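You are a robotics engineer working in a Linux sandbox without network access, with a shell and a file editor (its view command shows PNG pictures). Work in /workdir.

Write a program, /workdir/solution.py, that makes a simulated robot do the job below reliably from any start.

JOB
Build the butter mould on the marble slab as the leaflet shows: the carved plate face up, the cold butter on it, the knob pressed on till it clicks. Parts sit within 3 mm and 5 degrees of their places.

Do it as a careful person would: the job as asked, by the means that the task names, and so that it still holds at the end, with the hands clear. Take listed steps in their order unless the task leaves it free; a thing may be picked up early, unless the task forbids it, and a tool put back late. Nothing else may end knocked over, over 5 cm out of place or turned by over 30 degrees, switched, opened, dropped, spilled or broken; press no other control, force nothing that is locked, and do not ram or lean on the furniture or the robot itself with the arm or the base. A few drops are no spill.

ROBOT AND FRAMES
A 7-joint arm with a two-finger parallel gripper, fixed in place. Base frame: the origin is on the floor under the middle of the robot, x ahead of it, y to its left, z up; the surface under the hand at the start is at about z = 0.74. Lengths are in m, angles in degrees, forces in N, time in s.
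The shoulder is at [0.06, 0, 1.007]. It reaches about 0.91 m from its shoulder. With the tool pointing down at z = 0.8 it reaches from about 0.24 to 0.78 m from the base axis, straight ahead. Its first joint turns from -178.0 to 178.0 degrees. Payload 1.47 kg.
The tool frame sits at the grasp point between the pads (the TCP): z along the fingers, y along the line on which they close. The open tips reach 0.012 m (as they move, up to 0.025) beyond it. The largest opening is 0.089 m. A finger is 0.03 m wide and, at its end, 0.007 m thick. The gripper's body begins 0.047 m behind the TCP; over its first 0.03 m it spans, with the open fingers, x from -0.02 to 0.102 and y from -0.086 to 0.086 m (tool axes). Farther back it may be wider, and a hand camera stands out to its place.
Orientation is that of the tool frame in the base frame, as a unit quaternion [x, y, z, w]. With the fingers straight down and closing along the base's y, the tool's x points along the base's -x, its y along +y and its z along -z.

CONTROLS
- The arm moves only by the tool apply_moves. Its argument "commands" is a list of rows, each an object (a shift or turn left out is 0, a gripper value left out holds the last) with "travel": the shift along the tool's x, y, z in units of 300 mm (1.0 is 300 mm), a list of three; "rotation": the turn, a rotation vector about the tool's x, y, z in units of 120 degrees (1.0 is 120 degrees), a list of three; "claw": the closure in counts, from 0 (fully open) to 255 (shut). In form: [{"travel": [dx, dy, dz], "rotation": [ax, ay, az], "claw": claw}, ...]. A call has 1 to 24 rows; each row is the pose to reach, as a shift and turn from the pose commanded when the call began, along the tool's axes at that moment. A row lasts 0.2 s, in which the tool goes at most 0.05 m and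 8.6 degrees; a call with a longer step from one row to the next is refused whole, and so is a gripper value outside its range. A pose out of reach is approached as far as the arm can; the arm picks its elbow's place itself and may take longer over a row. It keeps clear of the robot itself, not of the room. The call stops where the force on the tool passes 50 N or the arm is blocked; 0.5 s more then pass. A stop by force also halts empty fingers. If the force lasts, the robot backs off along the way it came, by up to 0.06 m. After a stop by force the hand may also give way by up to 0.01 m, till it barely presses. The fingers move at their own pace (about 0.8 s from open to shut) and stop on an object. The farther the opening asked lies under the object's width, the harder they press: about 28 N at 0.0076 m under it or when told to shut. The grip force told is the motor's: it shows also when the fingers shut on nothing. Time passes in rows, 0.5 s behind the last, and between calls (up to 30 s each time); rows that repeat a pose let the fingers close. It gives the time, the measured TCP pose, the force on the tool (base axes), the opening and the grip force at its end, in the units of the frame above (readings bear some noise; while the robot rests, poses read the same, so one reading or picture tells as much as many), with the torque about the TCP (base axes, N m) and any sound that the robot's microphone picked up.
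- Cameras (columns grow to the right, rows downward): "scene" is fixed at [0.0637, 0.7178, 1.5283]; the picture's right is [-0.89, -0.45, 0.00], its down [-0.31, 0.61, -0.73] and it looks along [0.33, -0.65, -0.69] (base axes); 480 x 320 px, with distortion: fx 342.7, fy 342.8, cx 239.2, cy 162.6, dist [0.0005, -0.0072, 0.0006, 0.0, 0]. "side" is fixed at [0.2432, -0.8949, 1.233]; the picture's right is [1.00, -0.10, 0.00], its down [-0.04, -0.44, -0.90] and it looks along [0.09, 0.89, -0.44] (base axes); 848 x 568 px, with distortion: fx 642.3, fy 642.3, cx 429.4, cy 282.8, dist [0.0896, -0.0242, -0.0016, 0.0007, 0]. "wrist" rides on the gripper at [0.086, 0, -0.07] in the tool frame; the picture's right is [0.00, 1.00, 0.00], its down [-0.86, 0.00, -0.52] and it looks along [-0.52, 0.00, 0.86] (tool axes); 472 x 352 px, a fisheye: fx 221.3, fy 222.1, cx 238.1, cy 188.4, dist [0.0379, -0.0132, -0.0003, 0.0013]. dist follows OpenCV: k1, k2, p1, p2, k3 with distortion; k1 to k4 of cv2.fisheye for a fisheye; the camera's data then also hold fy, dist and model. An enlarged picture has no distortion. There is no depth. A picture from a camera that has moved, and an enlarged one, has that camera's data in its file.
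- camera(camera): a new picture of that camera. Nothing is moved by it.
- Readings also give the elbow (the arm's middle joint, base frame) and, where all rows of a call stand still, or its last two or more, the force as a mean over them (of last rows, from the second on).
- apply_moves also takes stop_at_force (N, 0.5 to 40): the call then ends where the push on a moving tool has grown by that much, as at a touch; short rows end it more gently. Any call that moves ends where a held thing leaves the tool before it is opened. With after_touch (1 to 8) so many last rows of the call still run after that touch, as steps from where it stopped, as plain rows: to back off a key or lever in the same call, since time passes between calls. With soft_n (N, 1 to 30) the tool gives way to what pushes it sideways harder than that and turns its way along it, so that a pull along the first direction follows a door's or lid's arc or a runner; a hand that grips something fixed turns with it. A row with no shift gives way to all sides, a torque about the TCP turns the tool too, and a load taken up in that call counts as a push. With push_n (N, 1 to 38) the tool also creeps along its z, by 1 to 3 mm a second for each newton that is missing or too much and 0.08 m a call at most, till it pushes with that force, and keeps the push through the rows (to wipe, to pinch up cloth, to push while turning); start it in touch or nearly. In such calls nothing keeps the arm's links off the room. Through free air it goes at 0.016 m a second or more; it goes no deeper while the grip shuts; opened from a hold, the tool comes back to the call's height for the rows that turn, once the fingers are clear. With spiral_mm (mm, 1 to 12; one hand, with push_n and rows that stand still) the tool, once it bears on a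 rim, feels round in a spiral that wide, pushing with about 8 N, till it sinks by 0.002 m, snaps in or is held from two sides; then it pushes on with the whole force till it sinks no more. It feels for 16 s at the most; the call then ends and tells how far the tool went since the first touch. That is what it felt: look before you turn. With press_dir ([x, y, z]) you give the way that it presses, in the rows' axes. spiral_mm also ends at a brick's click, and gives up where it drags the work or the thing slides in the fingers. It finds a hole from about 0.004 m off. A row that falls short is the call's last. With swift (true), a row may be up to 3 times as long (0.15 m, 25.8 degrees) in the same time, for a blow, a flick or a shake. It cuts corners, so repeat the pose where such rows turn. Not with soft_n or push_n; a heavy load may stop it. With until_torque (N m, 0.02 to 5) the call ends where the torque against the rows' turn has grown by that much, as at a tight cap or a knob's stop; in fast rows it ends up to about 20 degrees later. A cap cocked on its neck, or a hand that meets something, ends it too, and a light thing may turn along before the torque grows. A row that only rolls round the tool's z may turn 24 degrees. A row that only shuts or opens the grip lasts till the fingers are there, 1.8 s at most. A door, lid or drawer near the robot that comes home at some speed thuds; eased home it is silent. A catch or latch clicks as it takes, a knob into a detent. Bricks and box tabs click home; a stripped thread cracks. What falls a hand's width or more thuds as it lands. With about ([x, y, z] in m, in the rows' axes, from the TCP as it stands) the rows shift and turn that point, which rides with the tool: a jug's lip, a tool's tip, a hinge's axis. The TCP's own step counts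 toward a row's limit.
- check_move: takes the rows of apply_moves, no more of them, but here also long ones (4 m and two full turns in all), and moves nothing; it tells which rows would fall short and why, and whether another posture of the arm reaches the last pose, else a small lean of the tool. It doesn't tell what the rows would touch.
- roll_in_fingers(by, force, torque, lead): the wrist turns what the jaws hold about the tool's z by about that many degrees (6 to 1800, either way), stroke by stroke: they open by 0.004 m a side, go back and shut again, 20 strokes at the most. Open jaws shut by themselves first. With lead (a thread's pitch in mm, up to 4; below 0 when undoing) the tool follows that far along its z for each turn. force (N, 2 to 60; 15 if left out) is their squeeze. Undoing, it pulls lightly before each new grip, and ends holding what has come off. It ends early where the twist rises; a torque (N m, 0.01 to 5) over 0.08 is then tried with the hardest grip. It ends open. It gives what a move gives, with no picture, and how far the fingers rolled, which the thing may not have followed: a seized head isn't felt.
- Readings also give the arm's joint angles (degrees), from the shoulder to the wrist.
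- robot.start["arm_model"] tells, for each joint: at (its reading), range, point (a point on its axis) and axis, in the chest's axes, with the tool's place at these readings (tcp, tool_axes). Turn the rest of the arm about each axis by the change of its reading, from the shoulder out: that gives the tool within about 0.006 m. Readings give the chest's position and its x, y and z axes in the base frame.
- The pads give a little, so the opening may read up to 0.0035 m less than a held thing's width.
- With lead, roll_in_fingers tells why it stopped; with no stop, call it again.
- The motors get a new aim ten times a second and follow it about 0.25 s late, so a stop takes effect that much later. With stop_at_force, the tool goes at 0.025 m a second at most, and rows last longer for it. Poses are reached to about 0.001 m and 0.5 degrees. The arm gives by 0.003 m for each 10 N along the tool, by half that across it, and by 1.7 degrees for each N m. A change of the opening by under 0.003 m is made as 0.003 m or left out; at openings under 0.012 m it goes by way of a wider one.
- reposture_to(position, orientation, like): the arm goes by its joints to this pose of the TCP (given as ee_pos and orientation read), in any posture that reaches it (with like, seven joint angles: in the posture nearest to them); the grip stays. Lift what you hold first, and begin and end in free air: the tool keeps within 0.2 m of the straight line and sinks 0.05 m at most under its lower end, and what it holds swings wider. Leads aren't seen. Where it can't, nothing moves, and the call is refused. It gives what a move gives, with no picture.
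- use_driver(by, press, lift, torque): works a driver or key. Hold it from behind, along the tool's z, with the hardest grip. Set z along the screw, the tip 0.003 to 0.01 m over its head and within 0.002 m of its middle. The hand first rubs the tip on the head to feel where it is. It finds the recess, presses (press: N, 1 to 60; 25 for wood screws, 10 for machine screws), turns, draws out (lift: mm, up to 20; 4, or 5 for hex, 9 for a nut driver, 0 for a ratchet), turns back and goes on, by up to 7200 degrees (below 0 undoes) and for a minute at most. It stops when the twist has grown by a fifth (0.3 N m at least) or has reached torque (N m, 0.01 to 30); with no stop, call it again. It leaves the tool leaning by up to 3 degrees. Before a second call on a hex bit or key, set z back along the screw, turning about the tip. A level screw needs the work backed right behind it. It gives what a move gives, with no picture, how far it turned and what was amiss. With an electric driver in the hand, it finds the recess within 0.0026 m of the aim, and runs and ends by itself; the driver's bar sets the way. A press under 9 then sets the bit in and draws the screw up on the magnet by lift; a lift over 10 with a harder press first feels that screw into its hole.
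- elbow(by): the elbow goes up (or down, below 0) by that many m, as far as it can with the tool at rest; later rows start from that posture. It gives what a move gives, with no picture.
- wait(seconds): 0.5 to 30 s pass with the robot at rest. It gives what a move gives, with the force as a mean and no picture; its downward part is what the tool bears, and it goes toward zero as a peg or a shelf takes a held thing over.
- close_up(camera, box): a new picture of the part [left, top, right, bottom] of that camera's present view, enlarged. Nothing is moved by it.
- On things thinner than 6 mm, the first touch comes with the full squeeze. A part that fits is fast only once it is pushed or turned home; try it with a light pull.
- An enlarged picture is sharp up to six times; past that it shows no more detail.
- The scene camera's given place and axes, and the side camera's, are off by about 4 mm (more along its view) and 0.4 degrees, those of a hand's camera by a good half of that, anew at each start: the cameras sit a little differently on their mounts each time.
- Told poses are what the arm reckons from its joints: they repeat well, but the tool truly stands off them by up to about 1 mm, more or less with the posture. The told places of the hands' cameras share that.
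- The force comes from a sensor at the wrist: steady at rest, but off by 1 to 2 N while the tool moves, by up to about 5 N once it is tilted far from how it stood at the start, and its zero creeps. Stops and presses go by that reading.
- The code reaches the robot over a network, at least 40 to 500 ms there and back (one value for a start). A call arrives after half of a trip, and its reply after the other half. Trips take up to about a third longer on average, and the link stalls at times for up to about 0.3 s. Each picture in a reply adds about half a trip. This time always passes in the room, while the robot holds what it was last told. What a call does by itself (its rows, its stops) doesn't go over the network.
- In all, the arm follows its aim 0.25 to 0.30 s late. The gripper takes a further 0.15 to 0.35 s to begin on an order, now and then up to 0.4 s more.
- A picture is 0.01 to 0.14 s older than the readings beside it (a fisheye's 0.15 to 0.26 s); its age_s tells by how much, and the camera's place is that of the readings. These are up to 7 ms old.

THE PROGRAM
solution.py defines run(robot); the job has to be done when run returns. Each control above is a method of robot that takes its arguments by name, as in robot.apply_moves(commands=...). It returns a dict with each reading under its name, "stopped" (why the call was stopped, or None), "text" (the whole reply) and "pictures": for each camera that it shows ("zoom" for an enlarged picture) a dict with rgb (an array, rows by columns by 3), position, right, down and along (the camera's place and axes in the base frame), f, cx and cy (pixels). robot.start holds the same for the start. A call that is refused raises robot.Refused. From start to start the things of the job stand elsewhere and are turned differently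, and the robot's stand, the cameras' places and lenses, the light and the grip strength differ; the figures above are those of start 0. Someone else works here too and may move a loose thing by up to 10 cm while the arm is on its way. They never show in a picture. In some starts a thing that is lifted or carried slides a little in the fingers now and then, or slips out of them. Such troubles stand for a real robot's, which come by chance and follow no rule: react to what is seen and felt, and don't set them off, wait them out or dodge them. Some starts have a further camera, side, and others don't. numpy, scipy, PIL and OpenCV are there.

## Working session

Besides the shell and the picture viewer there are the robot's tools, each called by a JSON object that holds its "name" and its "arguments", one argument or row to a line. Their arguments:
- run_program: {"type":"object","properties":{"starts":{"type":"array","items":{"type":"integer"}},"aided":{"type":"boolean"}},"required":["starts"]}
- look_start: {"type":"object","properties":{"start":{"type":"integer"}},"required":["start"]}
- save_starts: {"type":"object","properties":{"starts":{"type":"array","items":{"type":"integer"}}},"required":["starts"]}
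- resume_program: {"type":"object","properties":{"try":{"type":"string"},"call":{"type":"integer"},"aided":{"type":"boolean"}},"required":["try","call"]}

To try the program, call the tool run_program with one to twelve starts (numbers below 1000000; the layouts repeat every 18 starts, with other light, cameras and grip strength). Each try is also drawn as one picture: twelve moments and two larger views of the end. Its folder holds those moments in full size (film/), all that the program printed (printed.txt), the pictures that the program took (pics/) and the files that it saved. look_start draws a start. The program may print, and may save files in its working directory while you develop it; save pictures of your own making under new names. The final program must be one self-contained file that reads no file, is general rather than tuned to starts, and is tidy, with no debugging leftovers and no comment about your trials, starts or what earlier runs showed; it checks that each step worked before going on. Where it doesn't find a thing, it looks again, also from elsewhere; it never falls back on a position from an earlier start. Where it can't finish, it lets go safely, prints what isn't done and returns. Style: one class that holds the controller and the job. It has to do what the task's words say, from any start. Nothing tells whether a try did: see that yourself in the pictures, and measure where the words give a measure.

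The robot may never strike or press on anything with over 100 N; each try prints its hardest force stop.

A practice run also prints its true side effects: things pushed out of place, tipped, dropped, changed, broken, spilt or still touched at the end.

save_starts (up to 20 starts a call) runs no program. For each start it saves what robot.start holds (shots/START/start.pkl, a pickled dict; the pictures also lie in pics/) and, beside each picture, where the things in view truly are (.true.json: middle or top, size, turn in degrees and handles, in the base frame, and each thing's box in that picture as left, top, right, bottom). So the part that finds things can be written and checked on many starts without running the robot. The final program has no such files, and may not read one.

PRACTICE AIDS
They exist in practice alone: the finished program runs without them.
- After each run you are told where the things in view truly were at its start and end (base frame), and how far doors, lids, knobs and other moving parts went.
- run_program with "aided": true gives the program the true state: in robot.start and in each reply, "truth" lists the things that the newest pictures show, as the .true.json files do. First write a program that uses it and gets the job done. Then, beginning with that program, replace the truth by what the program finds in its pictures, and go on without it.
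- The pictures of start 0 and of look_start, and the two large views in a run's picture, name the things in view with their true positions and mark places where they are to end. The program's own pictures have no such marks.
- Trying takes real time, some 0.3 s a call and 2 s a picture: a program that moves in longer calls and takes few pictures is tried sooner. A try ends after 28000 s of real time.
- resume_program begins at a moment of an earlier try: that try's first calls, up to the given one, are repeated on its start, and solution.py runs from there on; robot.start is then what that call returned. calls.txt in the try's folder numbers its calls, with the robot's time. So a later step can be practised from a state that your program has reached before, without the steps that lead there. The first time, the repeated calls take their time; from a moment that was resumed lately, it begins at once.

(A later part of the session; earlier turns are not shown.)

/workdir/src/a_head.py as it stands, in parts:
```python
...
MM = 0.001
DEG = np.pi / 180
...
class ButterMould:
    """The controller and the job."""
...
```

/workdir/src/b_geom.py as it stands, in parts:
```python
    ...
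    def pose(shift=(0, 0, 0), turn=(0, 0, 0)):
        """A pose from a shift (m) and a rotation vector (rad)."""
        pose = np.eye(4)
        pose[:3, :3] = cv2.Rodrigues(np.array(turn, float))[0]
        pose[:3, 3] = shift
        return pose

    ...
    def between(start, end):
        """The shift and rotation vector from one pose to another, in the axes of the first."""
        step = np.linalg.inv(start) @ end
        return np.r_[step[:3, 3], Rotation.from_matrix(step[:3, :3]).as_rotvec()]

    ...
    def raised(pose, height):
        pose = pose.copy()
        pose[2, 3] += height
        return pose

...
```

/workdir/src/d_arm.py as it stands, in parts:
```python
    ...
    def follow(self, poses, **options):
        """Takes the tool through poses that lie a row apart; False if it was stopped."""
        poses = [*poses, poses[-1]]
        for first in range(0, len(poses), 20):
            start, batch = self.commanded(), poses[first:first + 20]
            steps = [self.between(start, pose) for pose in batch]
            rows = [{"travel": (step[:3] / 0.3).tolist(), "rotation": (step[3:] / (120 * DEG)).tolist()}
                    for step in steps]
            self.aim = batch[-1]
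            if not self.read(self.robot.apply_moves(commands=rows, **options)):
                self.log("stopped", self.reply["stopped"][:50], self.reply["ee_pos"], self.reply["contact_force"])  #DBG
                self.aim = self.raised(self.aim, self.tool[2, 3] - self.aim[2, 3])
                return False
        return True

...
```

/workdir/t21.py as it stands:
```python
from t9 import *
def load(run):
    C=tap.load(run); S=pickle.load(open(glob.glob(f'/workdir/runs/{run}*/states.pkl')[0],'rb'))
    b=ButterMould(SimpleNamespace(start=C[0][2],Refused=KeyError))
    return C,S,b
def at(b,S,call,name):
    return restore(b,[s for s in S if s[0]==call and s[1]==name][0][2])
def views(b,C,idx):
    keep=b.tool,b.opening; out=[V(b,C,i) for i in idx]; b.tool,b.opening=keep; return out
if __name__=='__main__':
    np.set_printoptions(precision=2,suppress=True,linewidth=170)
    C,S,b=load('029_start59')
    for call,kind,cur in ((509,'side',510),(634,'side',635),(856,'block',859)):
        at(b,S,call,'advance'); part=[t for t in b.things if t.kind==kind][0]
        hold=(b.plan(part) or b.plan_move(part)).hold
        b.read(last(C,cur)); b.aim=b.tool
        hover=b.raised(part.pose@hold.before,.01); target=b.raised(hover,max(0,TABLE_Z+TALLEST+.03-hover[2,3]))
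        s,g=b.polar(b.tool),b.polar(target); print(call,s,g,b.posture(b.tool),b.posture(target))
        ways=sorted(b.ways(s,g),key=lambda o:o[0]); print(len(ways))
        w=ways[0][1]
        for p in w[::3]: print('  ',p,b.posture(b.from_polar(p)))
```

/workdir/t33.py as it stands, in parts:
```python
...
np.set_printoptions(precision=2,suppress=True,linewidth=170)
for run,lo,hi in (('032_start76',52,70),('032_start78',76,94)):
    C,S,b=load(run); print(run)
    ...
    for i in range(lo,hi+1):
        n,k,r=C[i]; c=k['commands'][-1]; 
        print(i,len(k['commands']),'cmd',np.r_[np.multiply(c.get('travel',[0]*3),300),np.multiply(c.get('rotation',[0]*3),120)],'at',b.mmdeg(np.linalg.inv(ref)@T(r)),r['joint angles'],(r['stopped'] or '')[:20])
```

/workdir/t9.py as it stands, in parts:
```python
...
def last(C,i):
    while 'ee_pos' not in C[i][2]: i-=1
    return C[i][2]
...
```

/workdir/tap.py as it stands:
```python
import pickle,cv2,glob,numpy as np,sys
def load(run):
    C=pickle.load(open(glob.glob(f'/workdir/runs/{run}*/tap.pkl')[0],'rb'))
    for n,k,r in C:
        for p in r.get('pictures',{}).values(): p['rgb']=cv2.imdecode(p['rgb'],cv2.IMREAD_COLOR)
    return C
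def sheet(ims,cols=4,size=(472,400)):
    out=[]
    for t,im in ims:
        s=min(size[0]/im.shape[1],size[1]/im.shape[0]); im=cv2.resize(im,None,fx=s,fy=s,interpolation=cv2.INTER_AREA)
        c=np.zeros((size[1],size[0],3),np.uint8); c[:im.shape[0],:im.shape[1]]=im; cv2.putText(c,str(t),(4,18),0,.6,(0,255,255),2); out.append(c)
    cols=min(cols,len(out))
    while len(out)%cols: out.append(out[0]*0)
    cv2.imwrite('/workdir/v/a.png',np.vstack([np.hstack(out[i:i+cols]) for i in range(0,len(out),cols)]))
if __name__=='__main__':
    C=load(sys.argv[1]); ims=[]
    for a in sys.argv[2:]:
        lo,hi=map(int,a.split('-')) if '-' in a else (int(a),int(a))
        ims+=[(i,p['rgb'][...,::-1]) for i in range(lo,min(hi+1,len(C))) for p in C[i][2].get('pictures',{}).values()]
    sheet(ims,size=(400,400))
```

```bash
cd /workdir && cat src/f_find.py
```

```text
    # ------------------------------------------------------------------ finding lost things

    def members(self):
        return [self.thing(part.kind, self.mould.pose @ part.seat) for part in self.built]

    def traces(self, views, low, high, cell):
        """What the views show of unknown things in the room over a patch of the counter.

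        For each cell, by layer, row and column: how well the views agree on a warm colour that no
        known thing accounts for, and a 3 x 3 matrix that rates the direction of an edge through it.
        """
        layers = np.arange(0, SEARCH_HEIGHT, cell)
        size = self.grid(low, high, cell, 0.0).shape[1::-1]
        traces = np.zeros((len(layers), size[1], size[0], 10), np.float32)
        ground = self.grid(low - 0.2, high + 0.2, cell / 2, 0.0)
        coarse, slab = ground[1::3, 1::3], self.thing("slab", self.mould.pose)
        known = [thing for thing in self.things + self.members() if thing.kind != "tile"]

        def spread_out(mask):
            return cv2.resize(mask.reshape(coarse.shape[:2]).astype(np.float32), ground.shape[1::-1])

        for view in views:
            eye, points = self.camera_pose(view)[:3, 3], coarse.reshape(-1, 3)
            pixels, inside = self.project(view, ground)
            inside = inside * spread_out(self.in_sight(view, points, ()))
            behind = [self.hidden(points, eye, thing.pose, self.models[thing.kind].bulk, 2.5 * MM)
                      for thing in [slab, *known]]
            warmth = cv2.remap(view.colours, pixels, None, cv2.INTER_LINEAR)[..., :2].sum(-1)
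            claim = np.interp(warmth, (0.1, 0.24, 0.38), (-2.5, 0, 1)) * inside
            claim *= spread_out(self.on_counter(points, 0.01) & ~np.any(behind[1:], axis=0))
            low_claim = np.maximum(claim, -2.5 * spread_out(~behind[0]))

            features = cv2.remap(view.features, pixels, None, cv2.INTER_LINEAR)
            level = np.stack([cv2.Sobel(features, -1, *order) / 4 for order in ((1, 0), (0, 1))], axis=-1)
            rising = np.einsum("rcki,rci->rck", level, (ground - eye)[..., :2] / (eye[2] - TABLE_Z))
            normals = np.concatenate([level, rising[..., None]], axis=-1).astype(np.float32)
            strength = (normals ** 2).sum((-1, -2))[..., None, None]
            edges = (strength * np.eye(3) - 3 * normals.swapaxes(-1, -2) @ normals) / (strength + 0.15 ** 2)
            edges = cv2.GaussianBlur(edges.reshape(*inside.shape, 9) * inside[..., None], (0, 0), 1.3)

            images = [np.dstack([first, edges]).astype(np.float32) for first in (low_claim, claim)]
            for layer, height in zip(traces, layers):
                scale = (eye[2] - TABLE_Z) / (eye[2] - TABLE_Z - height)
                corner = (eye[:2] + (low[:2] - eye[:2]) * scale - ground[0, 0, :2]) / (cell / 2)
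                layer += cv2.warpAffine(images[int(height > SIZE["slab"][2] * MM)], np.c_[2 * scale * np.eye(2), corner],
                                        size, flags=cv2.INTER_LINEAR | cv2.WARP_INVERSE_MAP) / len(views)

        places = np.stack([self.grid(low, high, cell, height) for height in layers])
        for thing in self.obstacles():
            local = self.apply(np.linalg.inv(thing.pose), places)
            for first, last in self.models[thing.kind].boxes:
                traces[((local > first) & (local < last)).all(-1), 0] = -2
        return traces

    def likely_poses(self, lost, views, spot):
        """Poses in any attitude round a spot in which a lost part suits the traces, the best first."""
        model, cell, low = self.models[lost.kind], 3 * MM, np.r_[spot[:2] - SEARCH_REACH, TABLE_Z]
        traces = self.traces(views, low, spot + SEARCH_REACH, cell)
        traces = np.pad(traces, ((1, 1), (1, 1), (1, 1), (0, 0)))
        traces[0, ..., 0] = -2
        middle = model.size * UP / 2
        body = self.skin(model.boxes + [[2 * MM], [-2 * MM]], 4 * MM)
        body = self.random.choice(body, 70) - middle
        edges = self.random.choice(np.flatnonzero(model.radii < 4 * MM), 90)

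        def sample(channels, points, places, turns):
            cells = np.rint((places[:, None] + points @ turns.swapaxes(1, 2) - low) / cell).astype(int) + 1
            cells = np.clip(cells[..., ::-1], 0, np.subtract(traces.shape[:3], 1))
            return traces[cells[..., 0], cells[..., 1], cells[..., 2], channels]

        def score(places, turns):
            tangents = model.tangents[edges] @ turns.swapaxes(1, 2)
            matrices = sample(slice(1, None), model.points[edges] - middle, places, turns).reshape(len(places), -1, 3, 3)
            lines = np.maximum(np.einsum("npi,npij,npj->np", tangents, matrices, tangents), 0)
            return sample(0, body, places, turns).mean(1) + 3 * lines.mean(1)

        cells = np.argwhere(traces[..., 0] > -0.1)
        places = low + (cells[:, ::-1] - 1) * cell
        nearness = np.exp(-0.5 * (np.linalg.norm(places - self.middle(lost), axis=1) / 0.05) ** 2)
        chances = np.maximum(traces[(*cells.T, 0)], 0) ** 3 + 0.005 * nearness + 1e-6
        count, kept = 30000, 400
        places = self.random.choice(places, count, p=chances / chances.sum())
        turns = (Rotation.from_rotvec(self.random.normal(size=(count, 3)) * self.random.choice((0, 0.3, 2), (count, 1)))
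                 * Rotation.from_rotvec(self.random.uniform(-np.pi, np.pi, (count, 1)) * UP)
                 * Rotation.from_rotvec(self.random.choice(FACES, count) * DEG)).as_matrix()
        scores = np.concatenate([score(places[k:k + 3000], turns[k:k + 3000]) for k in range(0, count, 3000)])
        best = scores.argsort()[-kept:]
        places, turns, scores = places[best], turns[best], scores[best]
        levers = np.array([np.delete(model.size, axis).max() / 2 for axis in range(3)])
        for step in np.geomspace(0.012, 0.002, 300):
            change = self.random.normal(size=(2, kept, 3)) * step * (self.random.random((2, kept, 3)) < 0.4)
            new_places = places + (turns @ change[0, ..., None])[..., 0]
            new_turns = turns @ Rotation.from_rotvec(change[1] / levers).as_matrix()
            new_scores = score(new_places, new_turns)
            better = new_scores > scores - step
            places[better], turns[better], scores[better] = new_places[better], new_turns[better], new_scores[better]

        poses, shapes = [], []
        for index in scores.argsort()[::-1]:
            shape = np.r_[places[index], (np.abs(turns[index]) * model.size / 2).ravel()]
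            if len(poses) < 8 and all(np.abs(shape - other).max() > 6 * MM for other in shapes):
                poses.append(self.pose(places[index], Rotation.from_matrix(turns[index]).as_rotvec()) @ self.pose(-middle))
                shapes.append(shape)
        return poses

    def strays(self, views):
        """The spots on the counter where the views show most of things that are not known."""
        cell, low, high = 8 * MM, self.counter.min(0), self.counter.max(0)
        warm = np.maximum(self.traces(views, low, high, cell)[:8, ..., 0], 0).sum(0)
        grid, warm, spots = self.grid(low, high, cell, 0.02), cv2.GaussianBlur(warm, (0, 0), 1.5), []
        warm *= self.on_counter(grid) & (np.linalg.norm((grid - self.shoulder)[..., :2], axis=-1) < FARTHEST)
        while len(spots) < 3 and warm.max() > 0.05:
            spots.append(grid.reshape(-1, 3)[warm.argmax()])
            warm[np.linalg.norm(grid - spots[-1], axis=-1) < 0.1] = 0
        return spots

    def fit_anyhow(self, thing, views):
        """The best fit near a thing's pose, or near one in which it takes up much the same room."""
        kind, others = thing.kind, [other for other in self.obstacles() if other.kind != "tile"]
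        turns = {"side": [np.pi * UP], "staple": [np.pi * ALONG], "block": [np.pi * ALONG]}.get(kind, [])
        guesses = [thing.pose] + [self.turned(thing, turn) for turn in turns]
        if kind == "knob":
            attitudes = [(0, 0), (0, 180)] + [(yaw, 75) for yaw in range(0, 360, 30)]
            level = [self.pose(self.middle(thing), yaw * DEG * UP) @ self.pose(turn=(0, lean * DEG, 0)) for yaw, lean in attitudes]
            guesses += [pose @ self.pose(-self.models[kind].size * UP / 2) for pose in level]
        spread = (8, 8, 8, 10, 10, 0.1 if kind == "knob" else 10)
        best = max((self.fit(kind, guess, views, spread, others, 7 * MM) for guess in guesses), key=lambda fit: fit.merit)
        return self.fit(kind, best.pose, views, spread, others, 3 * MM)

    def attitude(self, thing, lost, views):
        """Of the poses that look alike, the one that a lost part has most likely come to."""
        kind = thing.kind
        if kind == "knob":
            towards = thing.pose[2, :2] if abs(thing.pose[2, 2]) < 0.95 else np.cross(UP, thing.pose[:3, 3]) @ thing.pose[:3, :2]
            return thing.pose @ self.pose(turn=np.arctan2(towards[1], towards[0]) * UP)
        poses = [thing.pose] + [self.turned(thing, np.pi * np.eye(3)[axis]) for axis in SYMMETRY.get(kind, ())]
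        thing.pose = max(poses, key=lambda pose: 3 * pose[2, 2] + pose[:3, :3].ravel() @ lost.pose[:3, :3].ravel())
        if kind == "plate" and self.lean(thing.pose) < 45 * DEG:
            colours = self.face_colours(thing, views, self.obstacles())
            if len(colours) and not self.carved(colours):
                return self.turned(thing, np.pi * ALONG)
        return thing.pose

    @staticmethod
    def sureness(fit):
        return fit.support * fit.samples / (fit.samples + 30)

    def locate(self, lost, views, spot):
        """Seeks a lost thing in views of a spot, makes sure of it from close by, and tells if it was found."""
        kind, known = lost.kind, self.obstacles()
        guesses = [lost.pose, *self.candidates(kind, views, spot - SEARCH_REACH, spot + SEARCH_REACH, 2, known),
                   *self.likely_poses(lost, views, spot)]
        fits = [self.fit_anyhow(self.thing(kind, guess), views) for guess in guesses]
        self.log("locate", kind, *[f"{fit.support:.2f}/{fit.merit:.0f}" for fit in fits])  #DBG
        fits = [fit for fit in fits if fit.support > 0.4 and not any(self.overlap(fit, other) for other in known)]
        for _ in range(2):
            if not fits:
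                break
            fits.sort(key=self.sureness, reverse=True)
            near = [np.linalg.norm(self.middle(fit) - self.middle(fits[0])) < 0.03 for fit in fits]
            close = self.circle(self.middle(fits[0]), ALL_ROUND, 0.24, fits[0]) or views
            rivals = itertools.islice(itertools.compress(fits, near), 4)
            found = max((self.fit_anyhow(fit, close) for fit in rivals), key=self.sureness)
            self.log("located", kind, found.support, found.samples, self.middle(found) / MM, found.pose[2, :3])  #DBG
            if found.support > 0.58:
                self.things.append(self.thing(kind, self.attitude(found, lost, close)))
                return True
            fits = [fit for fit, tried in zip(fits, near) if not tried and fit.support > 0.6]
        return False

    def search(self, lost, views, spot):
        """Finds a lost thing: near a spot, else wherever the counter shows something unknown."""
        def spots():
            yield self.middle(lost)
            yield from self.strays(views)
            yield from self.strays(self.sweep(0))

        if self.locate(lost, views, spot):
            return
        if lost.kind not in ORDER:
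            self.things.append(lost)
        elif not any(self.locate(lost, self.circle(other, BETWEEN, 0.3) or views, other) for other in spots()):
            raise RuntimeError(f"the {lost.kind} was not found")

    def review_things(self, views, kinds):
        """Counts the loose things of some kinds as missing that the views ought to show and do not."""
        for thing in [thing for thing in self.things if thing.kind in kinds]:
            others = [other for other in self.obstacles(thing) if other.kind != "tile"]
            fitted = self.fit(thing.kind, thing.pose, views, np.minimum(self.spread(thing), 2), others, 4 * MM)
            distance = min((np.linalg.norm(view.told[:3, 3] - thing.pose[:3, 3]) for view in views), default=1)
            self.log("  review", thing.kind, fitted.samples, fitted.support, distance)  #DBG
            if distance < 0.5 and fitted.samples > 0.25 * len(self.models[thing.kind].points) and fitted.support < 0.4:
                self.things = self.obstacles(thing, self.mould)
                self.missing.append(thing)

    def review_mould(self, views):
        """Finds the mould again, and counts its parts as loose from the first one that is out of place."""
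        spread = (5, 5, 0.3, 0.1, 0.1, 3)
        fitted = self.best_fit("mould", [self.mould.pose], views, spread, self.things)
        if fitted.support < 0.4:
            place = self.mould.pose[:3, 3]
            slabs = self.candidates("slab", views, place - 0.3, place + 0.3, 2, [])
            guesses = [slab @ self.pose(turn=np.pi * UP * (slab[:3, 0] @ self.mould.pose[:3, 0] < 0)) for slab in slabs]
            fitted = self.best_fit("mould", [self.mould.pose, *guesses], views, spread, self.things, 12 * MM)
        if fitted.support < 0.25:
            raise RuntimeError("the slab is not to be seen")
        self.mould.pose = fitted.pose
        for index, member in enumerate(self.built):
            kept = self.fit_member(member, views, self.things, (0.3, 0.3, 0.3, 0.1, 0.1, 0.1), MM)
            fitted = self.fit_member(member, views, self.things, (2, 2, 1, 1, 1, 2), 4 * MM)
            off, height = self.misfit(fitted.pose, member.slot)
            self.log("  member", member.kind, fitted.samples, kept.support, fitted.support, off, height)  #DBG
            shifted = fitted.support > kept.support + 0.15 and (off > LEEWAY[member.kind] + 0.4 or abs(height) > 2.5)
            if fitted.samples > 60 and (shifted or max(kept.support, fitted.support) < 0.4):
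                first, *later = self.members()[index:]
                self.missing.append(first)
                self.things += later
                del self.built[index:]
                self.build_mould()
                return
```

```bash
cd /workdir && grep -n "survey" runs/032_start77/log.txt; sed -n '/PLAN staple/,/BUILT staple/p' runs/032_start77/log.txt | head -70; cat t9.py; cat off.py
```

```text
3:  34 survey leaflet:0.79@0.868,-0.103 butter:0.92@0.352,-0.453 end:0.91@0.591,0.195 rest:0.89@0.561,-0.409 staple:0.89@0.677,-0.299 end:0.88@0.590,0.299 side:0.88@0.432,0.216 block:0.88@0.757,-0.376 tile:0.87@0.452,-0.442 staple:0.87@0.474,-0.488 side:0.86@0.367,0.014 plate:0.85@0.478,-0.278 knob:0.82@0.607,-0.202
 183 PLAN staple 0.0121 [-0.00 -0.00 37.12 0.00 180.00 0.00] 0.032 1 0
 185 elbow [2.0, 13.0, -45.6, 103.2, 10.1, 67.9, 71.2] None
 186   review staple 113 0.814 0.414
 186   review block 140 0.899 0.455
 186   review staple 109 0.843 0.319
 186   review knob 0 0 0.414
 189 refit staple 0.866 [5.03 0.35 0.13 0.00 -0.01 0.23]
 191 refit staple 0.84 [0.81 0.36 0.11 -0.00 -0.01 0.24]
 195 grip 14 11.6
 196 held 0.744 [-0.02 -0.41 1.38 0.00 0.04 0.04]
 202 held 0.769 [0.25 -0.19 -0.21 0.01 -0.59 -0.03]
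 202 mould 0.858 [-0.11 -0.36 0.02 -0.02 0.05 0.07]
 205 stopped stopped in row 3: the force on the tool changed by [0.5784, 0.0755, 0.8669] [-0.2, -0.4, 0.1]
 205 lowered 7.5 1.19 17.2 [-0.2, -0.4, 0.1]
 207 held 0.778 [0.16 -0.00 -0.44 0.00 -0.40 -0.02]
 207 mould 0.884 [0.14 -0.11 0.06 -0.02 0.02 -0.15]
 209 stopped stopped in row 3: the force on the tool changed by [0.5766, 0.0754, 0.8665] [-0.5, -0.7, 0.1]
 209 lowered 7 0.455 16.3 [-0.5, -0.7, 0.1]
 211 held 0.785 [0.14 0.19 -0.19 -0.00 -0.36 -0.01]
 211 mould 0.87 [-0.32 0.11 0.19 -0.00 -0.00 0.06]
 213 stopped stopped in row 4: the force on the tool changed by [0.5762, 0.0752, 0.8661] [-0.2, -0.3, -1.1]
 213 lowered 7 0.431 15.5 [-0.2, -0.3, -1.1]
 215 held 0.8 [0.18 -0.11 -0.39 0.00 -0.47 0.06]
 215 mould 0.869 [0.24 0.06 -0.20 -0.05 0.01 0.01]
 217 stopped stopped in row 4: the force on the tool changed by [0.5772, 0.0755, 0.8658] [0.1, -0.4, 0.3]
 217 lowered 6.5 0.852 15 [0.1, -0.4, 0.3]
 219 held 0.794 [0.15 0.22 -0.30 0.00 -0.43 -0.00]
 219 mould 0.888 [-0.24 -0.38 0.08 0.00 0.03 -0.01]
 221 stopped stopped in row 4: the force on the tool changed by [0.5777, 0.0753, 0.8659] [-0.2, -0.4, 0.1]
 221 lowered 6.5 0.955 14.8 [-0.2, -0.4, 0.1]
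 222 stopped stopped in row 4: the force on the tool changed by [0.579, 0.0748, 0.865] [0.0, -0.5, 0.1]
 222 lowered 6.5 3.05 13.9 [0.0, -0.5, 0.1]
 224 held 0.799 [0.12 -0.10 -0.20 0.00 -0.35 0.04]
 224 mould 0.706 [0.29 -0.01 0.23 -0.01 0.00 0.07]
 226 stopped stopped in row 4: the force on the tool changed by [0.5781, 0.0753, 0.8645] [0.1, -0.7, -0.1]
 226 lowered 6.5 1.4 13 [0.1, -0.7, -0.1]
 227 stopped stopped in row 3: the force on the tool changed by [0.5802, 0.0751, 0.8645] [0.0, -0.5, 0.1]
 227 lowered 6.5 3.8 13 [0.0, -0.5, 0.1]
 229 held 0.805 [0.02 0.15 -0.09 0.00 -0.14 0.02]
 229 mould 0.839 [0.02 -0.44 0.31 0.07 -0.00 -0.18]
 231 stopped stopped in row 4: the force on the tool changed by [0.5772, 0.076, 0.8651] [-0.3, -0.9, 0.1]
 231 lowered 6.5 0.831 13.2 [-0.3, -0.9, 0.1]
 232 stopped stopped in row 3: the force on the tool changed by [0.5799, 0.0751, 0.8646] [-0.5, -0.6, 0.0]
 232 lowered 6.5 2.63 12.7 [-0.5, -0.6, 0.0]
 234 held 0.802 [-0.03 -0.12 -0.28 0.00 -0.01 -0.02]
 234 mould 0.806 [0.15 -0.51 0.06 0.12 0.00 -0.06]
 236 stopped stopped in row 4: the force on the tool changed by [0.5786, 0.0737, 0.8651] [-0.2, -0.7, 0.0]
 236 lowered 6 1.01 12.8 [-0.2, -0.7, 0.0]
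 237 stopped stopped in row 3: the force on the tool changed by [0.5806, 0.0734, 0.8648] [-0.2, -0.8, 0.2]
 237 lowered 6 2.94 12.6 [-0.2, -0.8, 0.2]
 239 held 0.805 [-0.04 0.07 0.02 0.00 0.01 0.05]
 239 mould 0.869 [-0.19 0.74 -0.55 -0.03 -0.00 0.10]
 241 stopped stopped in row 4: the force on the tool changed by [0.5781, 0.0763, 0.8651] [-0.2, -0.6, 0.6]
 241 lowered 6 1.42 13.4 [-0.2, -0.6, 0.6]
 242 stopped stopped in row 3: the force on the tool changed by [0.5797, 0.0752, 0.8645] [-0.2, 0.0, 0.2]
 242 lowered 6 2.61 12.8 [-0.2, 0.0, 0.2]
 244 held 0.792 [-0.01 -0.22 0.11 0.00 -0.06 -0.03]
 244 mould 0.863 [0.12 -0.02 0.25 0.00 0.00 0.02]
 245 INTERRUPTED the staple does not go in
 247 held 0.836 [2.12 -0.39 -4.11 -0.02 -5.79 0.32]
 250 held 0.831 [-0.02 0.26 0.47 -0.00 0.01 0.01]
 252 put down [0.18 -0.37 -3.94 0.03 -0.04 0.31] [0.2, -0.3, -1.1]
 255 refit staple 0.931 [-7.21 0.23 -0.13 0.00 0.01 0.06]
 266   review rest 91 0.727 0.466
 266   review staple 54 0.784 0.402
 266   review block 109 0.866 0.46
 266   review knob 116 0.847 0.346
 266   review staple 377 0.879 0.297
 274   member plate 0 0 0 0.312 0.0411
 274   member butter 302 0.875 0.877 1 0.175
from off import *
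import tap,sys,re
def last(C,i):
    while 'ee_pos' not in C[i][2]: i-=1
    return C[i][2]
def mount(run,b):
    m=re.search(r'calibrated \d+ \[(.*?)\]',open(glob.glob(f'/workdir/runs/{run}*/log.txt')[0]).read())
    v=np.array(m.group(1).split(),float)*np.repeat([MM,DEG],3); b.mount_fix=b.pose(v[:3],v[3:])
def V(b,C,i): return view(b,list(C[i][2]['pictures'].values())[0],last(C,i))
if __name__=='__main__':
    ims=[]
    for run,groups in (('015_start56',[(60,),(62,),(68,69),(71,72),(79,80)]),('015_start57',[(70,),(72,),(79,80),(82,83),(94,95)])):
        C=tap.load(run); b=ButterMould(SimpleNamespace(start=C[0][2])); mount(run,b); V(b,C,next(i for i in range(1,20) if C[i][0]=="camera"))
        for g in groups:
            vs=[V(b,C,i) for i in g]; t=[t for t in C[g[0]][2]['truth'] if 'cold' in t['name']][0]; k,P=tpose(b,t); line=f"{run} {g} {t['tilt']} w={b.opening:.4f}"
            for size in ((99,47,42),(99,46,42),(99,45,42),(98,46,42)):
                SIZE['butter']=size; b.models['butter']=b.build_model('butter')
                f=b.fit('butter',P,vs,(5,5,5,5,5,5),(),6*MM); f=b.fit('butter',f.pose,vs,(5,5,5,5,5,5),(),2*MM)
                c=b.apply(f.pose,(0,0,.021))-t['centre']; line+=f" | {f.support:.2f} {(b.tool[:3,:3].T@c*1000).round(1)}"
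                if size==(99,47,42) and run.endswith('56'): ims.append((g,draw(b,vs[-1],[f])))
            print(line)
    tap.sheet(ims,cols=3,size=(500,560))
import numpy as np, cv2, pickle, glob
from scipy.spatial.transform import Rotation
src=''.join(open(f).read() for f in sorted(glob.glob('/workdir/src/[a-z]_*.py')))
exec(compile(src,'all','exec'))
NAME={'marble slab':'slab','grooved side':'side','end board':'end','brass staple':'staple','carved plate':'plate','cold butter':'butter','pressing block':'block','wooden knob':'knob','leaflet':'leaflet','butter tile':'tile','staple rest':'rest'}
def mk(i=0):
    return ButterMould(SimpleNamespace(start=pickle.load(open(f'/workdir/shots/{i}/start.pkl','rb')),Refused=KeyError))
def view(b,pic,l):
    T=np.eye(4); T[:3,:3]=Rotation.from_quat(l['orientation']).as_matrix(); T[:3,3]=l['ee_pos']
    b.tool=T; b.opening=l['width']; return b.hand_view(pic) if getattr(b,'tied',0) else b.make_view(pic)
def tpose(b,t):
    k=NAME[t['name']]; yaw=t['yaw']+(90 if k in('end','staple') else 0)
    return k,b.pose([*t['centre'][:2],t['centre'][2]-t['size'][2]/2],[0,0,np.radians(yaw)])
def draw(b,v,things,sc=1,others=()):
    im=cv2.resize(v.picture['rgb'][...,::-1].copy(),None,fx=sc,fy=sc,interpolation=cv2.INTER_CUBIC)
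    for t in things:
        model=b.models[t.kind]; camera=b.camera_pose(v); pose=t.pose
        to_eye=b.unit(b.apply(np.linalg.inv(pose),camera[:3,3])-model.points)
        facing=np.stack([(model.first*to_eye).sum(1),(model.second*to_eye).sum(1)]); both=facing.min(0)>0
        middle=b.unit(model.first+model.second); g=b.unit(np.cross(model.tangents,to_eye)); g*=np.sign((g*middle).sum(1))[:,None]
        P=b.apply(pose,model.points+model.radii[:,None]*np.where(both[:,None],middle,g))
        w=np.where(both,model.crease,model.outline)*(facing.max(0)>0)
        u,ok=b.project(v,P); ok&=(w>0)&b.in_sight(v,P,[o for o in list(things)+list(others) if o is not t])&~b.hidden(P,camera[:3,3],pose,model.boxes,-.001)
        for p in u[ok]: cv2.circle(im,tuple(int(x) for x in ((p+.5)*sc-.5)*16),12,(255,0,255),-1,cv2.LINE_AA,4)
    return im
```

```bash
cd /workdir && for s in 76 78; do sed -n '/PLAN plate/,/BUILT plate/p' runs/032_start$s/log.txt | head -70; done; cat st.py
```

```text
  35 PLAN plate 0.0676 [-0.00 -0.00 25.12 0.00 180.00 0.00] 0.068 0 0
  37   review plate 113 0.857 0.321
  37   review staple 121 0.893 0.385
  37   review block 149 0.92 0.324
  37   review butter 0 0 0.361
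  37   review end 90 0.896 0.588
  37   review staple 0 0 0.404
  37   review side 131 0.825 0.631
  37   review side 122 0.809 0.613
  37   review knob 0 0 0.431
  37   review end 44 0.777 0.581
  40 refit plate 0.943 [-0.37 -0.20 -0.03 0.01 -0.09 -0.00]
  42 refit plate 0.951 [-0.45 -0.14 -0.04 0.01 -0.10 0.02]
  46 grip 50.2 9.8
  47 held 0.928 [-0.31 -0.62 -0.23 -0.01 -0.07 0.14]
  51 held 0.925 [0.63 0.41 -0.10 0.08 -0.18 0.08]
  51 mould 0.836 [-0.71 -0.41 -0.31 0.01 -0.05 0.00]
  54 stopped stopped in row 3: the force on the tool changed by [0.4632, 0.0919, 0.7902] [0.1, 0.2, 0.2]
  54 lowered -2 0.691 0.452 [0.1, 0.2, 0.2]
  56 stopped stopped in row 3: the force on the tool changed by [0.4637, 0.0918, 0.7902] [0.2, 0.2, 0.6]
  56 lowered -2 0.816 0.453 [0.2, 0.2, 0.6]
  58 stopped stopped in row 3: the force on the tool changed by [0.4632, 0.092, 0.7902] [0.3, 0.0, 0.2]
  58 lowered -2 0.787 0.452 [0.3, 0.0, 0.2]
  60 stopped stopped in row 3: the force on the tool changed by [0.4636, 0.0921, 0.7901] [-0.2, 0.1, 0.6]
  60 lowered -2 0.988 0.353 [-0.2, 0.1, 0.6]
  62 stopped stopped in row 3: the force on the tool changed by [0.4637, 0.0919, 0.7902] [0.3, -0.1, 0.5]
  62 lowered -2 0.832 0.453 [0.3, -0.1, 0.5]
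  64 stopped stopped in row 3: the force on the tool changed by [0.4635, 0.0921, 0.7901] [0.2, -0.1, 0.3]
  64 lowered -2 0.967 0.353 [0.2, -0.1, 0.3]
  66 stopped stopped in row 3: the force on the tool changed by [0.4637, 0.092, 0.79] [-0.2, 0.1, 0.6]
  66 lowered -2 0.869 0.253 [-0.2, 0.1, 0.6]
  68 stopped stopped in row 3: the force on the tool changed by [0.4637, 0.0919, 0.7901] [0.1, 0.2, 0.0]
  68 lowered -2 0.832 0.353 [0.1, 0.2, 0.0]
  70 stopped stopped in row 3: the force on the tool changed by [0.4642, 0.0919, 0.79] [0.1, 0.3, -0.1]
  70 lowered -2 1.27 0.253 [0.1, 0.3, -0.1]
  71 INTERRUPTED the plate does not go in
  73 held 0.913 [-0.01 -0.38 -0.66 -0.00 -0.24 -0.17]
  76 held 0.95 [-0.09 0.11 0.57 0.02 0.05 0.10]
  78 stopped stopped in row 6: the force on the tool changed by [0.4102, -0.0704, 0.7662] [-0.1, 0.2, -0.2]
  78 put down [-0.24 -0.26 0.14 0.01 0.00 -0.22] [-0.1, 0.2, -0.2]
  81 refit plate 0.952 [-0.04 -0.01 0.02 -0.00 -0.09 -0.26]
  91   review staple 367 0.857 0.314
  91   review block 312 0.9 0.338
  91   review butter 192 0.79 0.43
  91   review end 428 0.915 0.297
  91   review rest 66 0.735 0.413
  91   review staple 0 0 0.51
  91   review side 321 0.902 0.338
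  91   review side 464 0.871 0.325
  91   review knob 39 0.65 0.464
  91   review end 386 0.734 0.298
  91   review plate 479 0.889 0.29
  99 PLAN plate 1.02 [-3.22 -0.00 26.98 0.00 172.00 0.00] 0.068 0 0
 102 refit plate 0.953 [-0.05 0.05 0.05 -0.01 -0.06 0.07]
 104 refit plate 0.95 [-0.25 -0.22 0.05 -0.00 -0.11 -0.02]
 108 grip 50.2 9.5
 109 held 0.93 [-0.08 -0.80 -0.30 -0.01 0.04 0.01]
 113 held 0.92 [0.40 0.34 0.06 0.07 -0.28 0.15]
 113 mould 0.905 [-0.45 -0.72 -0.45 0.02 -0.02 -0.04]
 116 stopped stopped in row 3: the force on the tool changed by [0.4661, 0.0908, 0.7913] [0.1, -0.1, 0.1]
 116 lowered -2 0.49 0.225 [0.1, -0.1, 0.1]
 118 stopped stopped in row 3: the force on the tool changed by [0.466, 0.0909, 0.7912] [0.2, -0.3, 0.0]
 118 lowered -2 0.366 0.125 [0.2, -0.3, 0.0]
 122 mould 0.87 [-0.13 0.37 -0.18 0.00 -0.05 0.09]
 122 inspect plate 0.929 [-0.36 -0.33 0.12 -0.00 -0.05 -0.15]
 122 BUILT plate 0.465 0.117 False
  34 PLAN plate 0.919 [0.00 0.00 25.12 180.00 0.00 0.00] 0.068 0 0
  36   review staple 109 0.806 0.348
  36   review end 20 0.63 0.627
  36   review block 139 0.78 0.418
  36   review end 61 0.854 0.581
  36   review plate 133 0.798 0.319
  36   review side 0 0 0.719
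  36   review butter 73 0.804 0.332
  36   review staple 115 0.8 0.347
  36   review side 0 0 0.598
  36   review knob 60 0.748 0.398
  39 refit plate 0.946 [-0.54 -0.38 -0.39 0.00 -0.10 0.15]
  41 refit plate 0.937 [0.41 0.23 -0.62 -0.01 -0.10 0.04]
  45 grip 50 10
  46 held 0.91 [-0.51 0.91 -0.46 0.01 0.24 0.21]
  50 held 0.88 [0.00 -0.41 0.11 0.01 -0.20 -0.07]
  50 mould 0.882 [0.10 0.31 -0.11 -0.02 0.02 -0.01]
  53 stopped stopped in row 3: the force on the tool changed by [0.5142, -0.0023, 0.7886] [0.0, 0.1, 0.1]
  53 lowered -1.5 0.501 -0.394 [0.0, 0.1, 0.1]
  55 stopped stopped in row 3: the force on the tool changed by [0.5145, -0.0025, 0.7885] [-0.2, 0.1, 0.0]
  55 lowered -1.5 0.299 -0.494 [-0.2, 0.1, 0.0]
  59 mould 0.855 [-0.16 -0.09 -0.21 -0.01 0.02 0.01]
  59 inspect plate 0.941 [0.80 -0.07 -0.25 0.00 -0.04 0.02]
  59 PLAN plate 0.000147 [0.00 0.00 25.12 180.00 0.00 0.00] 0.068 0 0
  61   review staple 66 0.783 0.599
  61   review end 88 0.872 0.327
  61   review block 135 0.827 0.425
  61   review end 52 0.828 0.323
  61   review side 0 0 0.357
  61   review butter 5 0.496 0.665
  61   review staple 0 0 0.534
  61   review side 225 0.835 0.366
  61   review knob 0 0 0.476
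  61   review plate 116 0.851 0.349
  64 refit plate 0.937 [0.00 -0.00 -0.30 -0.01 -0.03 -0.06]
  66 refit plate 0.938 [-0.15 0.20 -0.02 0.00 0.07 0.04]
  70 grip 50 9.3
  71 held 0.911 [0.07 0.79 -0.48 0.00 -0.04 0.10]
  75 held 0.882 [-0.29 -0.08 0.46 -0.05 0.15 -0.00]
  75 mould 0.877 [0.13 0.20 0.05 -0.02 0.03 -0.05]
  78 stopped stopped in row 3: the force on the tool changed by [0.5151, -0.0031, 0.7888] [0.1, -0.2, -0.4]
  78 lowered -2 0.574 -0.538 [0.1, -0.2, -0.4]
  80 stopped stopped in row 3: the force on the tool changed by [0.5151, -0.003, 0.7885] [0.1, -0.2, 0.0]
  80 lowered -2 0.574 -0.837 [0.1, -0.2, 0.0]
  82 stopped stopped in row 3: the force on the tool changed by [0.5155, -0.003, 0.7887] [0.1, -0.4, -0.2]
  82 lowered -2 0.974 -0.638 [0.1, -0.4, -0.2]
  84 stopped stopped in row 3: the force on the tool changed by [0.5156, -0.0029, 0.7886] [0.0, -0.2, -0.2]
  84 lowered -2 1.08 -0.738 [0.0, -0.2, -0.2]
  86 stopped stopped in row 3: the force on the tool changed by [0.5156, -0.0029, 0.7887] [0.2, -0.2, -0.3]
  86 lowered -2 1.08 -0.638 [0.2, -0.2, -0.3]
  88 stopped stopped in row 3: the force on the tool changed by [0.5154, -0.0036, 0.7887] [0.2, 0.0, -0.1]
  88 lowered -2 0.869 -0.639 [0.2, 0.0, -0.1]
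  90 stopped stopped in row 3: the force on the tool changed by [0.5158, -0.0035, 0.7887] [0.2, -0.3, -0.3]
  90 lowered -2 1.27 -0.639 [0.2, -0.3, -0.3]
  92 stopped stopped in row 3: the force on the tool changed by [0.5156, -0.0033, 0.7887] [0.4, -0.1, -0.3]
  92 lowered -2 1.07 -0.639 [0.4, -0.1, -0.3]
  94 stopped stopped in row 3: the force on the tool changed by [0.5156, -0.0032, 0.7887] [0.3, -0.4, -0.2]
  94 lowered -2 1.07 -0.638 [0.3, -0.4, -0.2]
  95 INTERRUPTED the plate does not go in
  97 held 0.797 [-0.06 -0.15 -0.80 -0.00 -0.29 0.06]
 100 held 0.947 [0.06 0.00 0.94 -0.10 0.48 -0.09]
 102 stopped stopped in row 7: the force on the tool changed by [0.5506, -0.245, 0.7651] [0.2, -0.1, 0.3]
 102 put down [-0.00 -0.11 -0.33 -0.07 -0.04 -0.03] [0.2, -0.1, 0.3]
 105 refit plate 0.945 [0.25 -0.60 -0.28 0.00 0.01 -0.04]
 115   review staple 332 0.752 0.346
 115   review rest 2 0.266 0.426
 115   review end 213 0.842 0.323
 115   review block 560 0.857 0.299
 115   review end 326 0.877 0.303
 115   review side 94 0.809 0.379
import glob,re,sys
for f in sorted(glob.glob(f'runs/{sys.argv[1]}*/log.txt')):
    L=open(f).read().split('\n'); on=False
    print(f)
    out=[]
    for l in L:
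        if ' PLAN ' in l or ' MOVE ' in l:
            if out: print('   ',' '.join(out)); out=[]
            on=f' {sys.argv[2]} ' in l
            if on: out=[' '.join(l.split()[:2])]
        if on:
            m=re.match(r'\s*(\d+) held (\S+) \[(.*)\]',l)
            if m:
                v=[float(x) for x in m.group(3).split()]; out.append(f"H{m.group(2)[1:4]}({v[0]:.1f},{v[1]:.1f},{v[2]:.1f},p{v[4]:.1f})")
            m=re.match(r'\s*(\d+) lowered (\S+) (\S+) (\S+)',l)
            if m: out.append(f"L{float(m.group(4)):.1f}")
    if out: print('   ',' '.join(out))
```

```bash
cd /workdir && cat > t40.py <<'EOF'
from t21 import *
np.set_printoptions(precision=2,suppress=True,linewidth=190)
def T(l):
    P=np.eye(4); P[:3,:3]=Rotation.from_quat(l['orientation']).as_matrix(); P[:3,3]=l['ee_pos']; return P
for run,a,z in (('032_start76',48,72),('032_start78',72,96)):
    C=tap.load(run); b=ButterMould(SimpleNamespace(start=C[0][2],Refused=KeyError))
    ref=T(last(C,a+5)); cmdA=cmdB=T(last(C,a))
    for i in range(a+1,z):
        n,kw,r=C[i]
        if n!='apply_moves': continue
        row=kw['commands'][-1]; step=b.pose(np.array(row.get('travel',(0,0,0)))*.3,np.array(row.get('rotation',(0,0,0)))*120*DEG)
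        cmdA=cmdA@step; cmdB=cmdB@step; P=T(r)
        f=lambda X:(b.between(ref,X)/np.repeat([MM,DEG],3))
        print(i,'S' if r['stopped'] else ' ','step',(b.between(np.eye(4),step)/np.repeat([MM,DEG],3))[[0,1,2,5]],'tool',f(P)[[0,1,2,3,4,5]],'A',f(cmdA)[[0,1,5]],'B',f(cmdB)[[0,1,5]], r['joint angles'])
        if r['stopped']:
            cmdB=P; cmdA=b.raised(cmdA,P[2,3]-cmdA[2,3])
EOF
python3 t40.py
```

```text
49   step [-150.35 -156.15  -36.88  -45.73] tool [ -0.69   0.67 -23.41  -0.26  -0.19  -0.47] A [-0.93  0.73 -0.26] B [-0.93  0.73 -0.26] [9.7, 3.7, 3.1, 140.4, -0.6, 35.7, 29.6]
52   step [0. 0. 0. 0.] tool [ -0.79   0.7  -23.11  -0.26  -0.19  -0.47] A [-0.93  0.73 -0.26] B [-0.93  0.73 -0.26] [9.7, 3.8, 3.1, 140.4, -0.6, 35.6, 29.6]
53   step [ 1.15 -0.78 23.27  0.15] tool [-0.  0.  0.  0. -0.  0.] A [ 0.13  0.1  -0.11] B [ 0.13  0.1  -0.11] [9.7, 7.2, 3.1, 141.1, -0.7, 31.1, 30.2]
54 S step [ 0.04  0.04  6.1  -0.08] tool [ 0.39 -0.32  3.81  0.   -0.    0.  ] A [ 0.16  0.17 -0.2 ] B [ 0.16  0.17 -0.2 ] [9.7, 7.9, 3.1, 141.1, -0.8, 30.5, 30.2]
55   step [-0.04  0.15 -3.55 -0.08] tool [-0.06 -0.19  0.    0.   -0.    0.  ] A [ 0.16  0.28 -0.28] B [ 0.35 -0.17 -0.08] [9.7, 7.3, 3.1, 141.1, -0.8, 31.1, 30.2]
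56 S step [ 0.07  0.12  6.1  -0.08] tool [ 0.89 -0.36  3.81  0.   -0.    0.  ] A [ 0.21  0.45 -0.36] B [ 0.41 -0.04 -0.17] [9.7, 8.0, 3.1, 141.0, -0.8, 30.5, 30.2]
57   step [-0.24  0.17 -3.55 -0.08] tool [ 0.26 -0.18 -0.1   0.   -0.    0.  ] A [ 0.01  0.56 -0.44] B [ 0.65 -0.2  -0.08] [9.7, 7.3, 3.1, 141.1, -0.8, 31.1, 30.2]
58 S step [-0.06  0.11  6.14 -0.08] tool [ 0.36 -0.41  3.81  0.   -0.    0.  ] A [-0.07  0.76 -0.53] B [ 0.59 -0.07 -0.17] [9.7, 8.0, 3.1, 141.0, -0.8, 30.5, 30.2]
59   step [-0.02  0.18 -3.55 -0.08] tool [ 0.19 -0.37  0.9   0.   -0.    0.  ] A [-0.06  0.88 -0.61] B [ 0.33 -0.23 -0.08] [9.7, 7.4, 3.1, 141.1, -0.8, 31.0, 30.2]
60 S step [-0.03  0.19  5.74 -0.08] tool [ 0.71 -0.62  3.91 -0.02 -0.11  0.  ] A [-0.12  1.16 -0.69] B [ 0.29 -0.03 -0.17] [9.7, 8.0, 3.1, 140.9, -0.8, 30.5, 30.2]
61   step [-0.17  0.27 -3.65 -0.08] tool [ 0.13  0.07 -0.2   0.   -0.    0.  ] A [-0.24  1.35 -0.78] B [ 0.55 -0.35 -0.08] [9.7, 7.3, 3.1, 141.1, -0.8, 31.1, 30.2]
62 S step [-0.01  0.01  6.18 -0.08] tool [ 0.86 -0.46  3.81  0.   -0.    0.  ] A [-0.29  1.49 -0.86] B [ 0.53 -0.33 -0.17] [9.7, 8.0, 3.1, 141.0, -0.8, 30.5, 30.2]
63   step [-0.23  0.2  -3.55 -0.08] tool [ 0.38 -0.43  0.81  0.   -0.    0.  ] A [-0.46  1.61 -0.94] B [ 0.64 -0.26 -0.08] [9.7, 7.4, 3.1, 141.0, -0.8, 31.0, 30.2]
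64 S step [-0.11  0.21  5.78 -0.08] tool [ 0.61 -0.59  3.91  0.   -0.    0.  ] A [-0.61  1.95 -1.02] B [ 0.52 -0.03 -0.17] [9.7, 8.0, 3.1, 141.0, -0.9, 30.5, 30.2]
65   step [-0.13  0.26 -3.65 -0.08] tool [ 0.33 -0.31 -0.1   0.   -0.    0.  ] A [-0.69  2.11 -1.11] B [ 0.49 -0.34 -0.08] [9.7, 7.3, 3.1, 141.0, -0.8, 31.1, 30.2]
66 S step [-0.09  0.16  6.14 -0.08] tool [ 0.83 -0.55  4.01 -0.13 -0.1  -0.  ] A [-0.82  2.44 -1.19] B [ 0.4  -0.16 -0.17] [9.7, 8.1, 3.1, 140.9, -0.8, 30.5, 30.2]
67   step [-0.22  0.24 -3.75 -0.08] tool [ 0.61 -0.39  0.41  0.   -0.    0.  ] A [-0.98  2.57 -1.27] B [ 0.62 -0.32 -0.08] [9.7, 7.4, 3.1, 141.0, -0.8, 31.1, 30.2]
68 S step [-0.2   0.2   5.94 -0.08] tool [ 0.86 -0.46  3.91  0.   -0.    0.  ] A [-1.22  2.95 -1.35] B [ 0.41 -0.1  -0.17] [9.7, 8.1, 3.1, 140.9, -0.9, 30.5, 30.2]
69   step [-0.23  0.2  -3.65 -0.08] tool [ 0.74 -0.33  0.21  0.   -0.    0.  ] A [-1.39  3.03 -1.44] B [ 0.64 -0.26 -0.08] [9.7, 7.4, 3.1, 141.0, -0.8, 31.1, 30.2]
70 S step [-0.25  0.17  6.02 -0.08] tool [ 1.34 -0.6   4.02  0.   -0.    0.  ] A [-1.7   3.4  -1.52] B [ 0.38 -0.07 -0.17] [9.7, 8.1, 3.1, 140.9, -0.9, 30.5, 30.2]
71   step [ 0.08 -0.03 -9.75  0.  ] tool [ 1.29 -1.14 -6.08  0.   -0.    0.  ] A [-1.49  3.02 -1.52] B [ 1.42 -0.63  0.  ] [9.7, 6.6, 3.1, 140.7, -0.7, 32.1, 30.2]
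73   step [ -0.71   0.86 -13.36  -0.05] tool [ -0.07  -0.   -23.3   -0.08   0.08   0.  ] A [-0.05 -0.35 -0.05] B [-0.05 -0.35 -0.05] [-13.0, 11.1, 12.6, 131.1, -4.1, 38.1, -87.7]
76   step [0. 0. 0. 0.] tool [ -0.06  -0.1  -23.1   -0.08   0.08  -0.49] A [-0.05 -0.35 -0.05] B [-0.05 -0.35 -0.05] [-13.1, 11.1, 12.7, 131.1, -4.1, 38.1, -88.2]
77   step [ 0.38 -0.29 23.23  0.19] tool [0. 0. 0. 0. 0. 0.] A [ 0.35 -0.61  0.14] B [ 0.35 -0.61  0.14] [-12.7, 14.2, 12.1, 131.6, -5.3, 34.6, -86.8]
78 S step [ 0.11 -0.14  5.94 -0.03] tool [0.41 0.   4.4  0.   0.   0.16] A [ 0.47 -0.75  0.11] B [ 0.47 -0.75  0.11] [-12.6, 14.9, 12.0, 131.7, -5.6, 33.8, -86.5]
79   step [-0.04 -0.15 -4.54 -0.1 ] tool [ 0.4  -0.3  -0.3   0.    0.    0.16] A [ 0.41 -0.91  0.01] B [ 0.37 -0.15  0.06] [-12.7, 14.2, 12.2, 131.7, -5.3, 34.5, -86.7]
80 S step [-0.05 -0.02  6.06 -0.1 ] tool [0.51 0.   4.7  0.   0.   0.16] A [ 0.39 -0.92 -0.09] B [ 0.33 -0.17 -0.04] [-12.6, 14.9, 12.0, 131.7, -5.6, 33.8, -86.5]
81   step [-0.09 -0.15 -4.84 -0.1 ] tool [ 0.5  -0.2  -0.5   0.    0.    0.16] A [ 0.27 -1.08 -0.19] B [ 0.43 -0.15  0.06] [-12.7, 14.2, 12.2, 131.6, -5.3, 34.6, -86.7]
82 S step [-0.09 -0.06  6.14 -0.1 ] tool [0.51 0.4  4.5  0.   0.   0.16] A [ 0.23 -1.14 -0.29] B [ 0.35 -0.21 -0.04] [-12.6, 14.9, 12.0, 131.6, -5.6, 33.8, -86.5]
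83   step [-0.08 -0.31 -4.64 -0.1 ] tool [ 0.4   0.   -0.3   0.    0.    0.16] A [ 0.1  -1.45 -0.39] B [0.43 0.09 0.06] [-12.7, 14.2, 12.2, 131.6, -5.4, 34.6, -86.7]
84 S step [-0.05 -0.14  6.06 -0.1 ] tool [0.61 0.5  4.6  0.   0.   0.16] A [ 0.11 -1.59 -0.48] B [ 0.39 -0.05 -0.04] [-12.6, 15.0, 12.0, 131.6, -5.7, 33.9, -86.5]
85   step [-0.12 -0.35 -4.74 -0.1 ] tool [ 0.6   0.2  -0.3   0.    0.    0.16] A [-0.07 -1.94 -0.58] B [0.49 0.15 0.06] [-12.7, 14.2, 12.2, 131.5, -5.4, 34.6, -86.7]
86 S step [-0.13 -0.22  6.06 -0.1 ] tool [0.61 0.5  4.5  0.   0.   0.16] A [-0.13 -2.16 -0.68] B [ 0.37 -0.07 -0.04] [-12.6, 15.0, 12.0, 131.6, -5.7, 33.9, -86.4]
87   step [-0.12 -0.35 -4.64 -0.1 ] tool [ 0.8  0.1 -0.2  0.   0.   0. ] A [-0.32 -2.52 -0.78] B [0.49 0.15 0.06] [-12.7, 14.3, 12.2, 131.5, -5.4, 34.6, -86.7]
88 S step [-0.21 -0.18  6.02 -0.03] tool [-0.09  0.3   4.5   0.    0.    0.16] A [-0.45 -2.68 -0.81] B [ 0.29 -0.03  0.03] [-12.6, 14.9, 12.0, 131.6, -5.6, 33.9, -86.6]
89   step [ 0.16 -0.27 -4.64 -0.1 ] tool [-0.1  -0.   -0.5   0.    0.    0.16] A [-0.37 -2.97 -0.91] B [0.07 0.03 0.06] [-12.7, 14.2, 12.2, 131.6, -5.3, 34.6, -86.8]
90 S step [ 0.15 -0.14  6.14 -0.1 ] tool [0.01 0.7  4.5  0.   0.   0.16] A [-0.12 -3.1  -1.01] B [ 0.23 -0.11 -0.04] [-12.6, 15.0, 12.0, 131.6, -5.7, 33.9, -86.5]
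91   step [ 0.12 -0.43 -4.64 -0.1 ] tool [ 0.1   0.1  -0.1   0.    0.    0.16] A [-0.09 -3.54 -1.11] B [0.13 0.27 0.06] [-12.7, 14.3, 12.2, 131.5, -5.4, 34.6, -86.7]
92 S step [ 0.07 -0.18  5.98 -0.1 ] tool [0.21 0.5  4.5  0.   0.   0.16] A [ 0.08 -3.71 -1.21] B [ 0.21  0.09 -0.04] [-12.6, 15.0, 12.0, 131.6, -5.7, 33.9, -86.5]
93   step [ 0.04 -0.35 -4.64 -0.1 ] tool [ 0.1   0.2  -0.2   0.    0.    0.16] A [ 0.02 -4.07 -1.31] B [0.25 0.15 0.06] [-12.7, 14.3, 12.2, 131.6, -5.4, 34.6, -86.7]
94 S step [ 0.07 -0.22  6.02 -0.1 ] tool [0.31 0.5  4.5  0.   0.   0.16] A [ 0.21 -4.28 -1.41] B [ 0.33 -0.07 -0.04] [-12.6, 15.0, 12.1, 131.6, -5.7, 33.9, -86.5]
95   step [ -0.01   0.   -10.64   0.  ] tool [ 0.28  0.   -5.8   0.    0.    0.16] A [-0.03 -4.31 -1.41] B [0.3  0.5  0.16] [-12.8, 13.5, 12.4, 131.5, -5.0, 35.4, -86.9]
```

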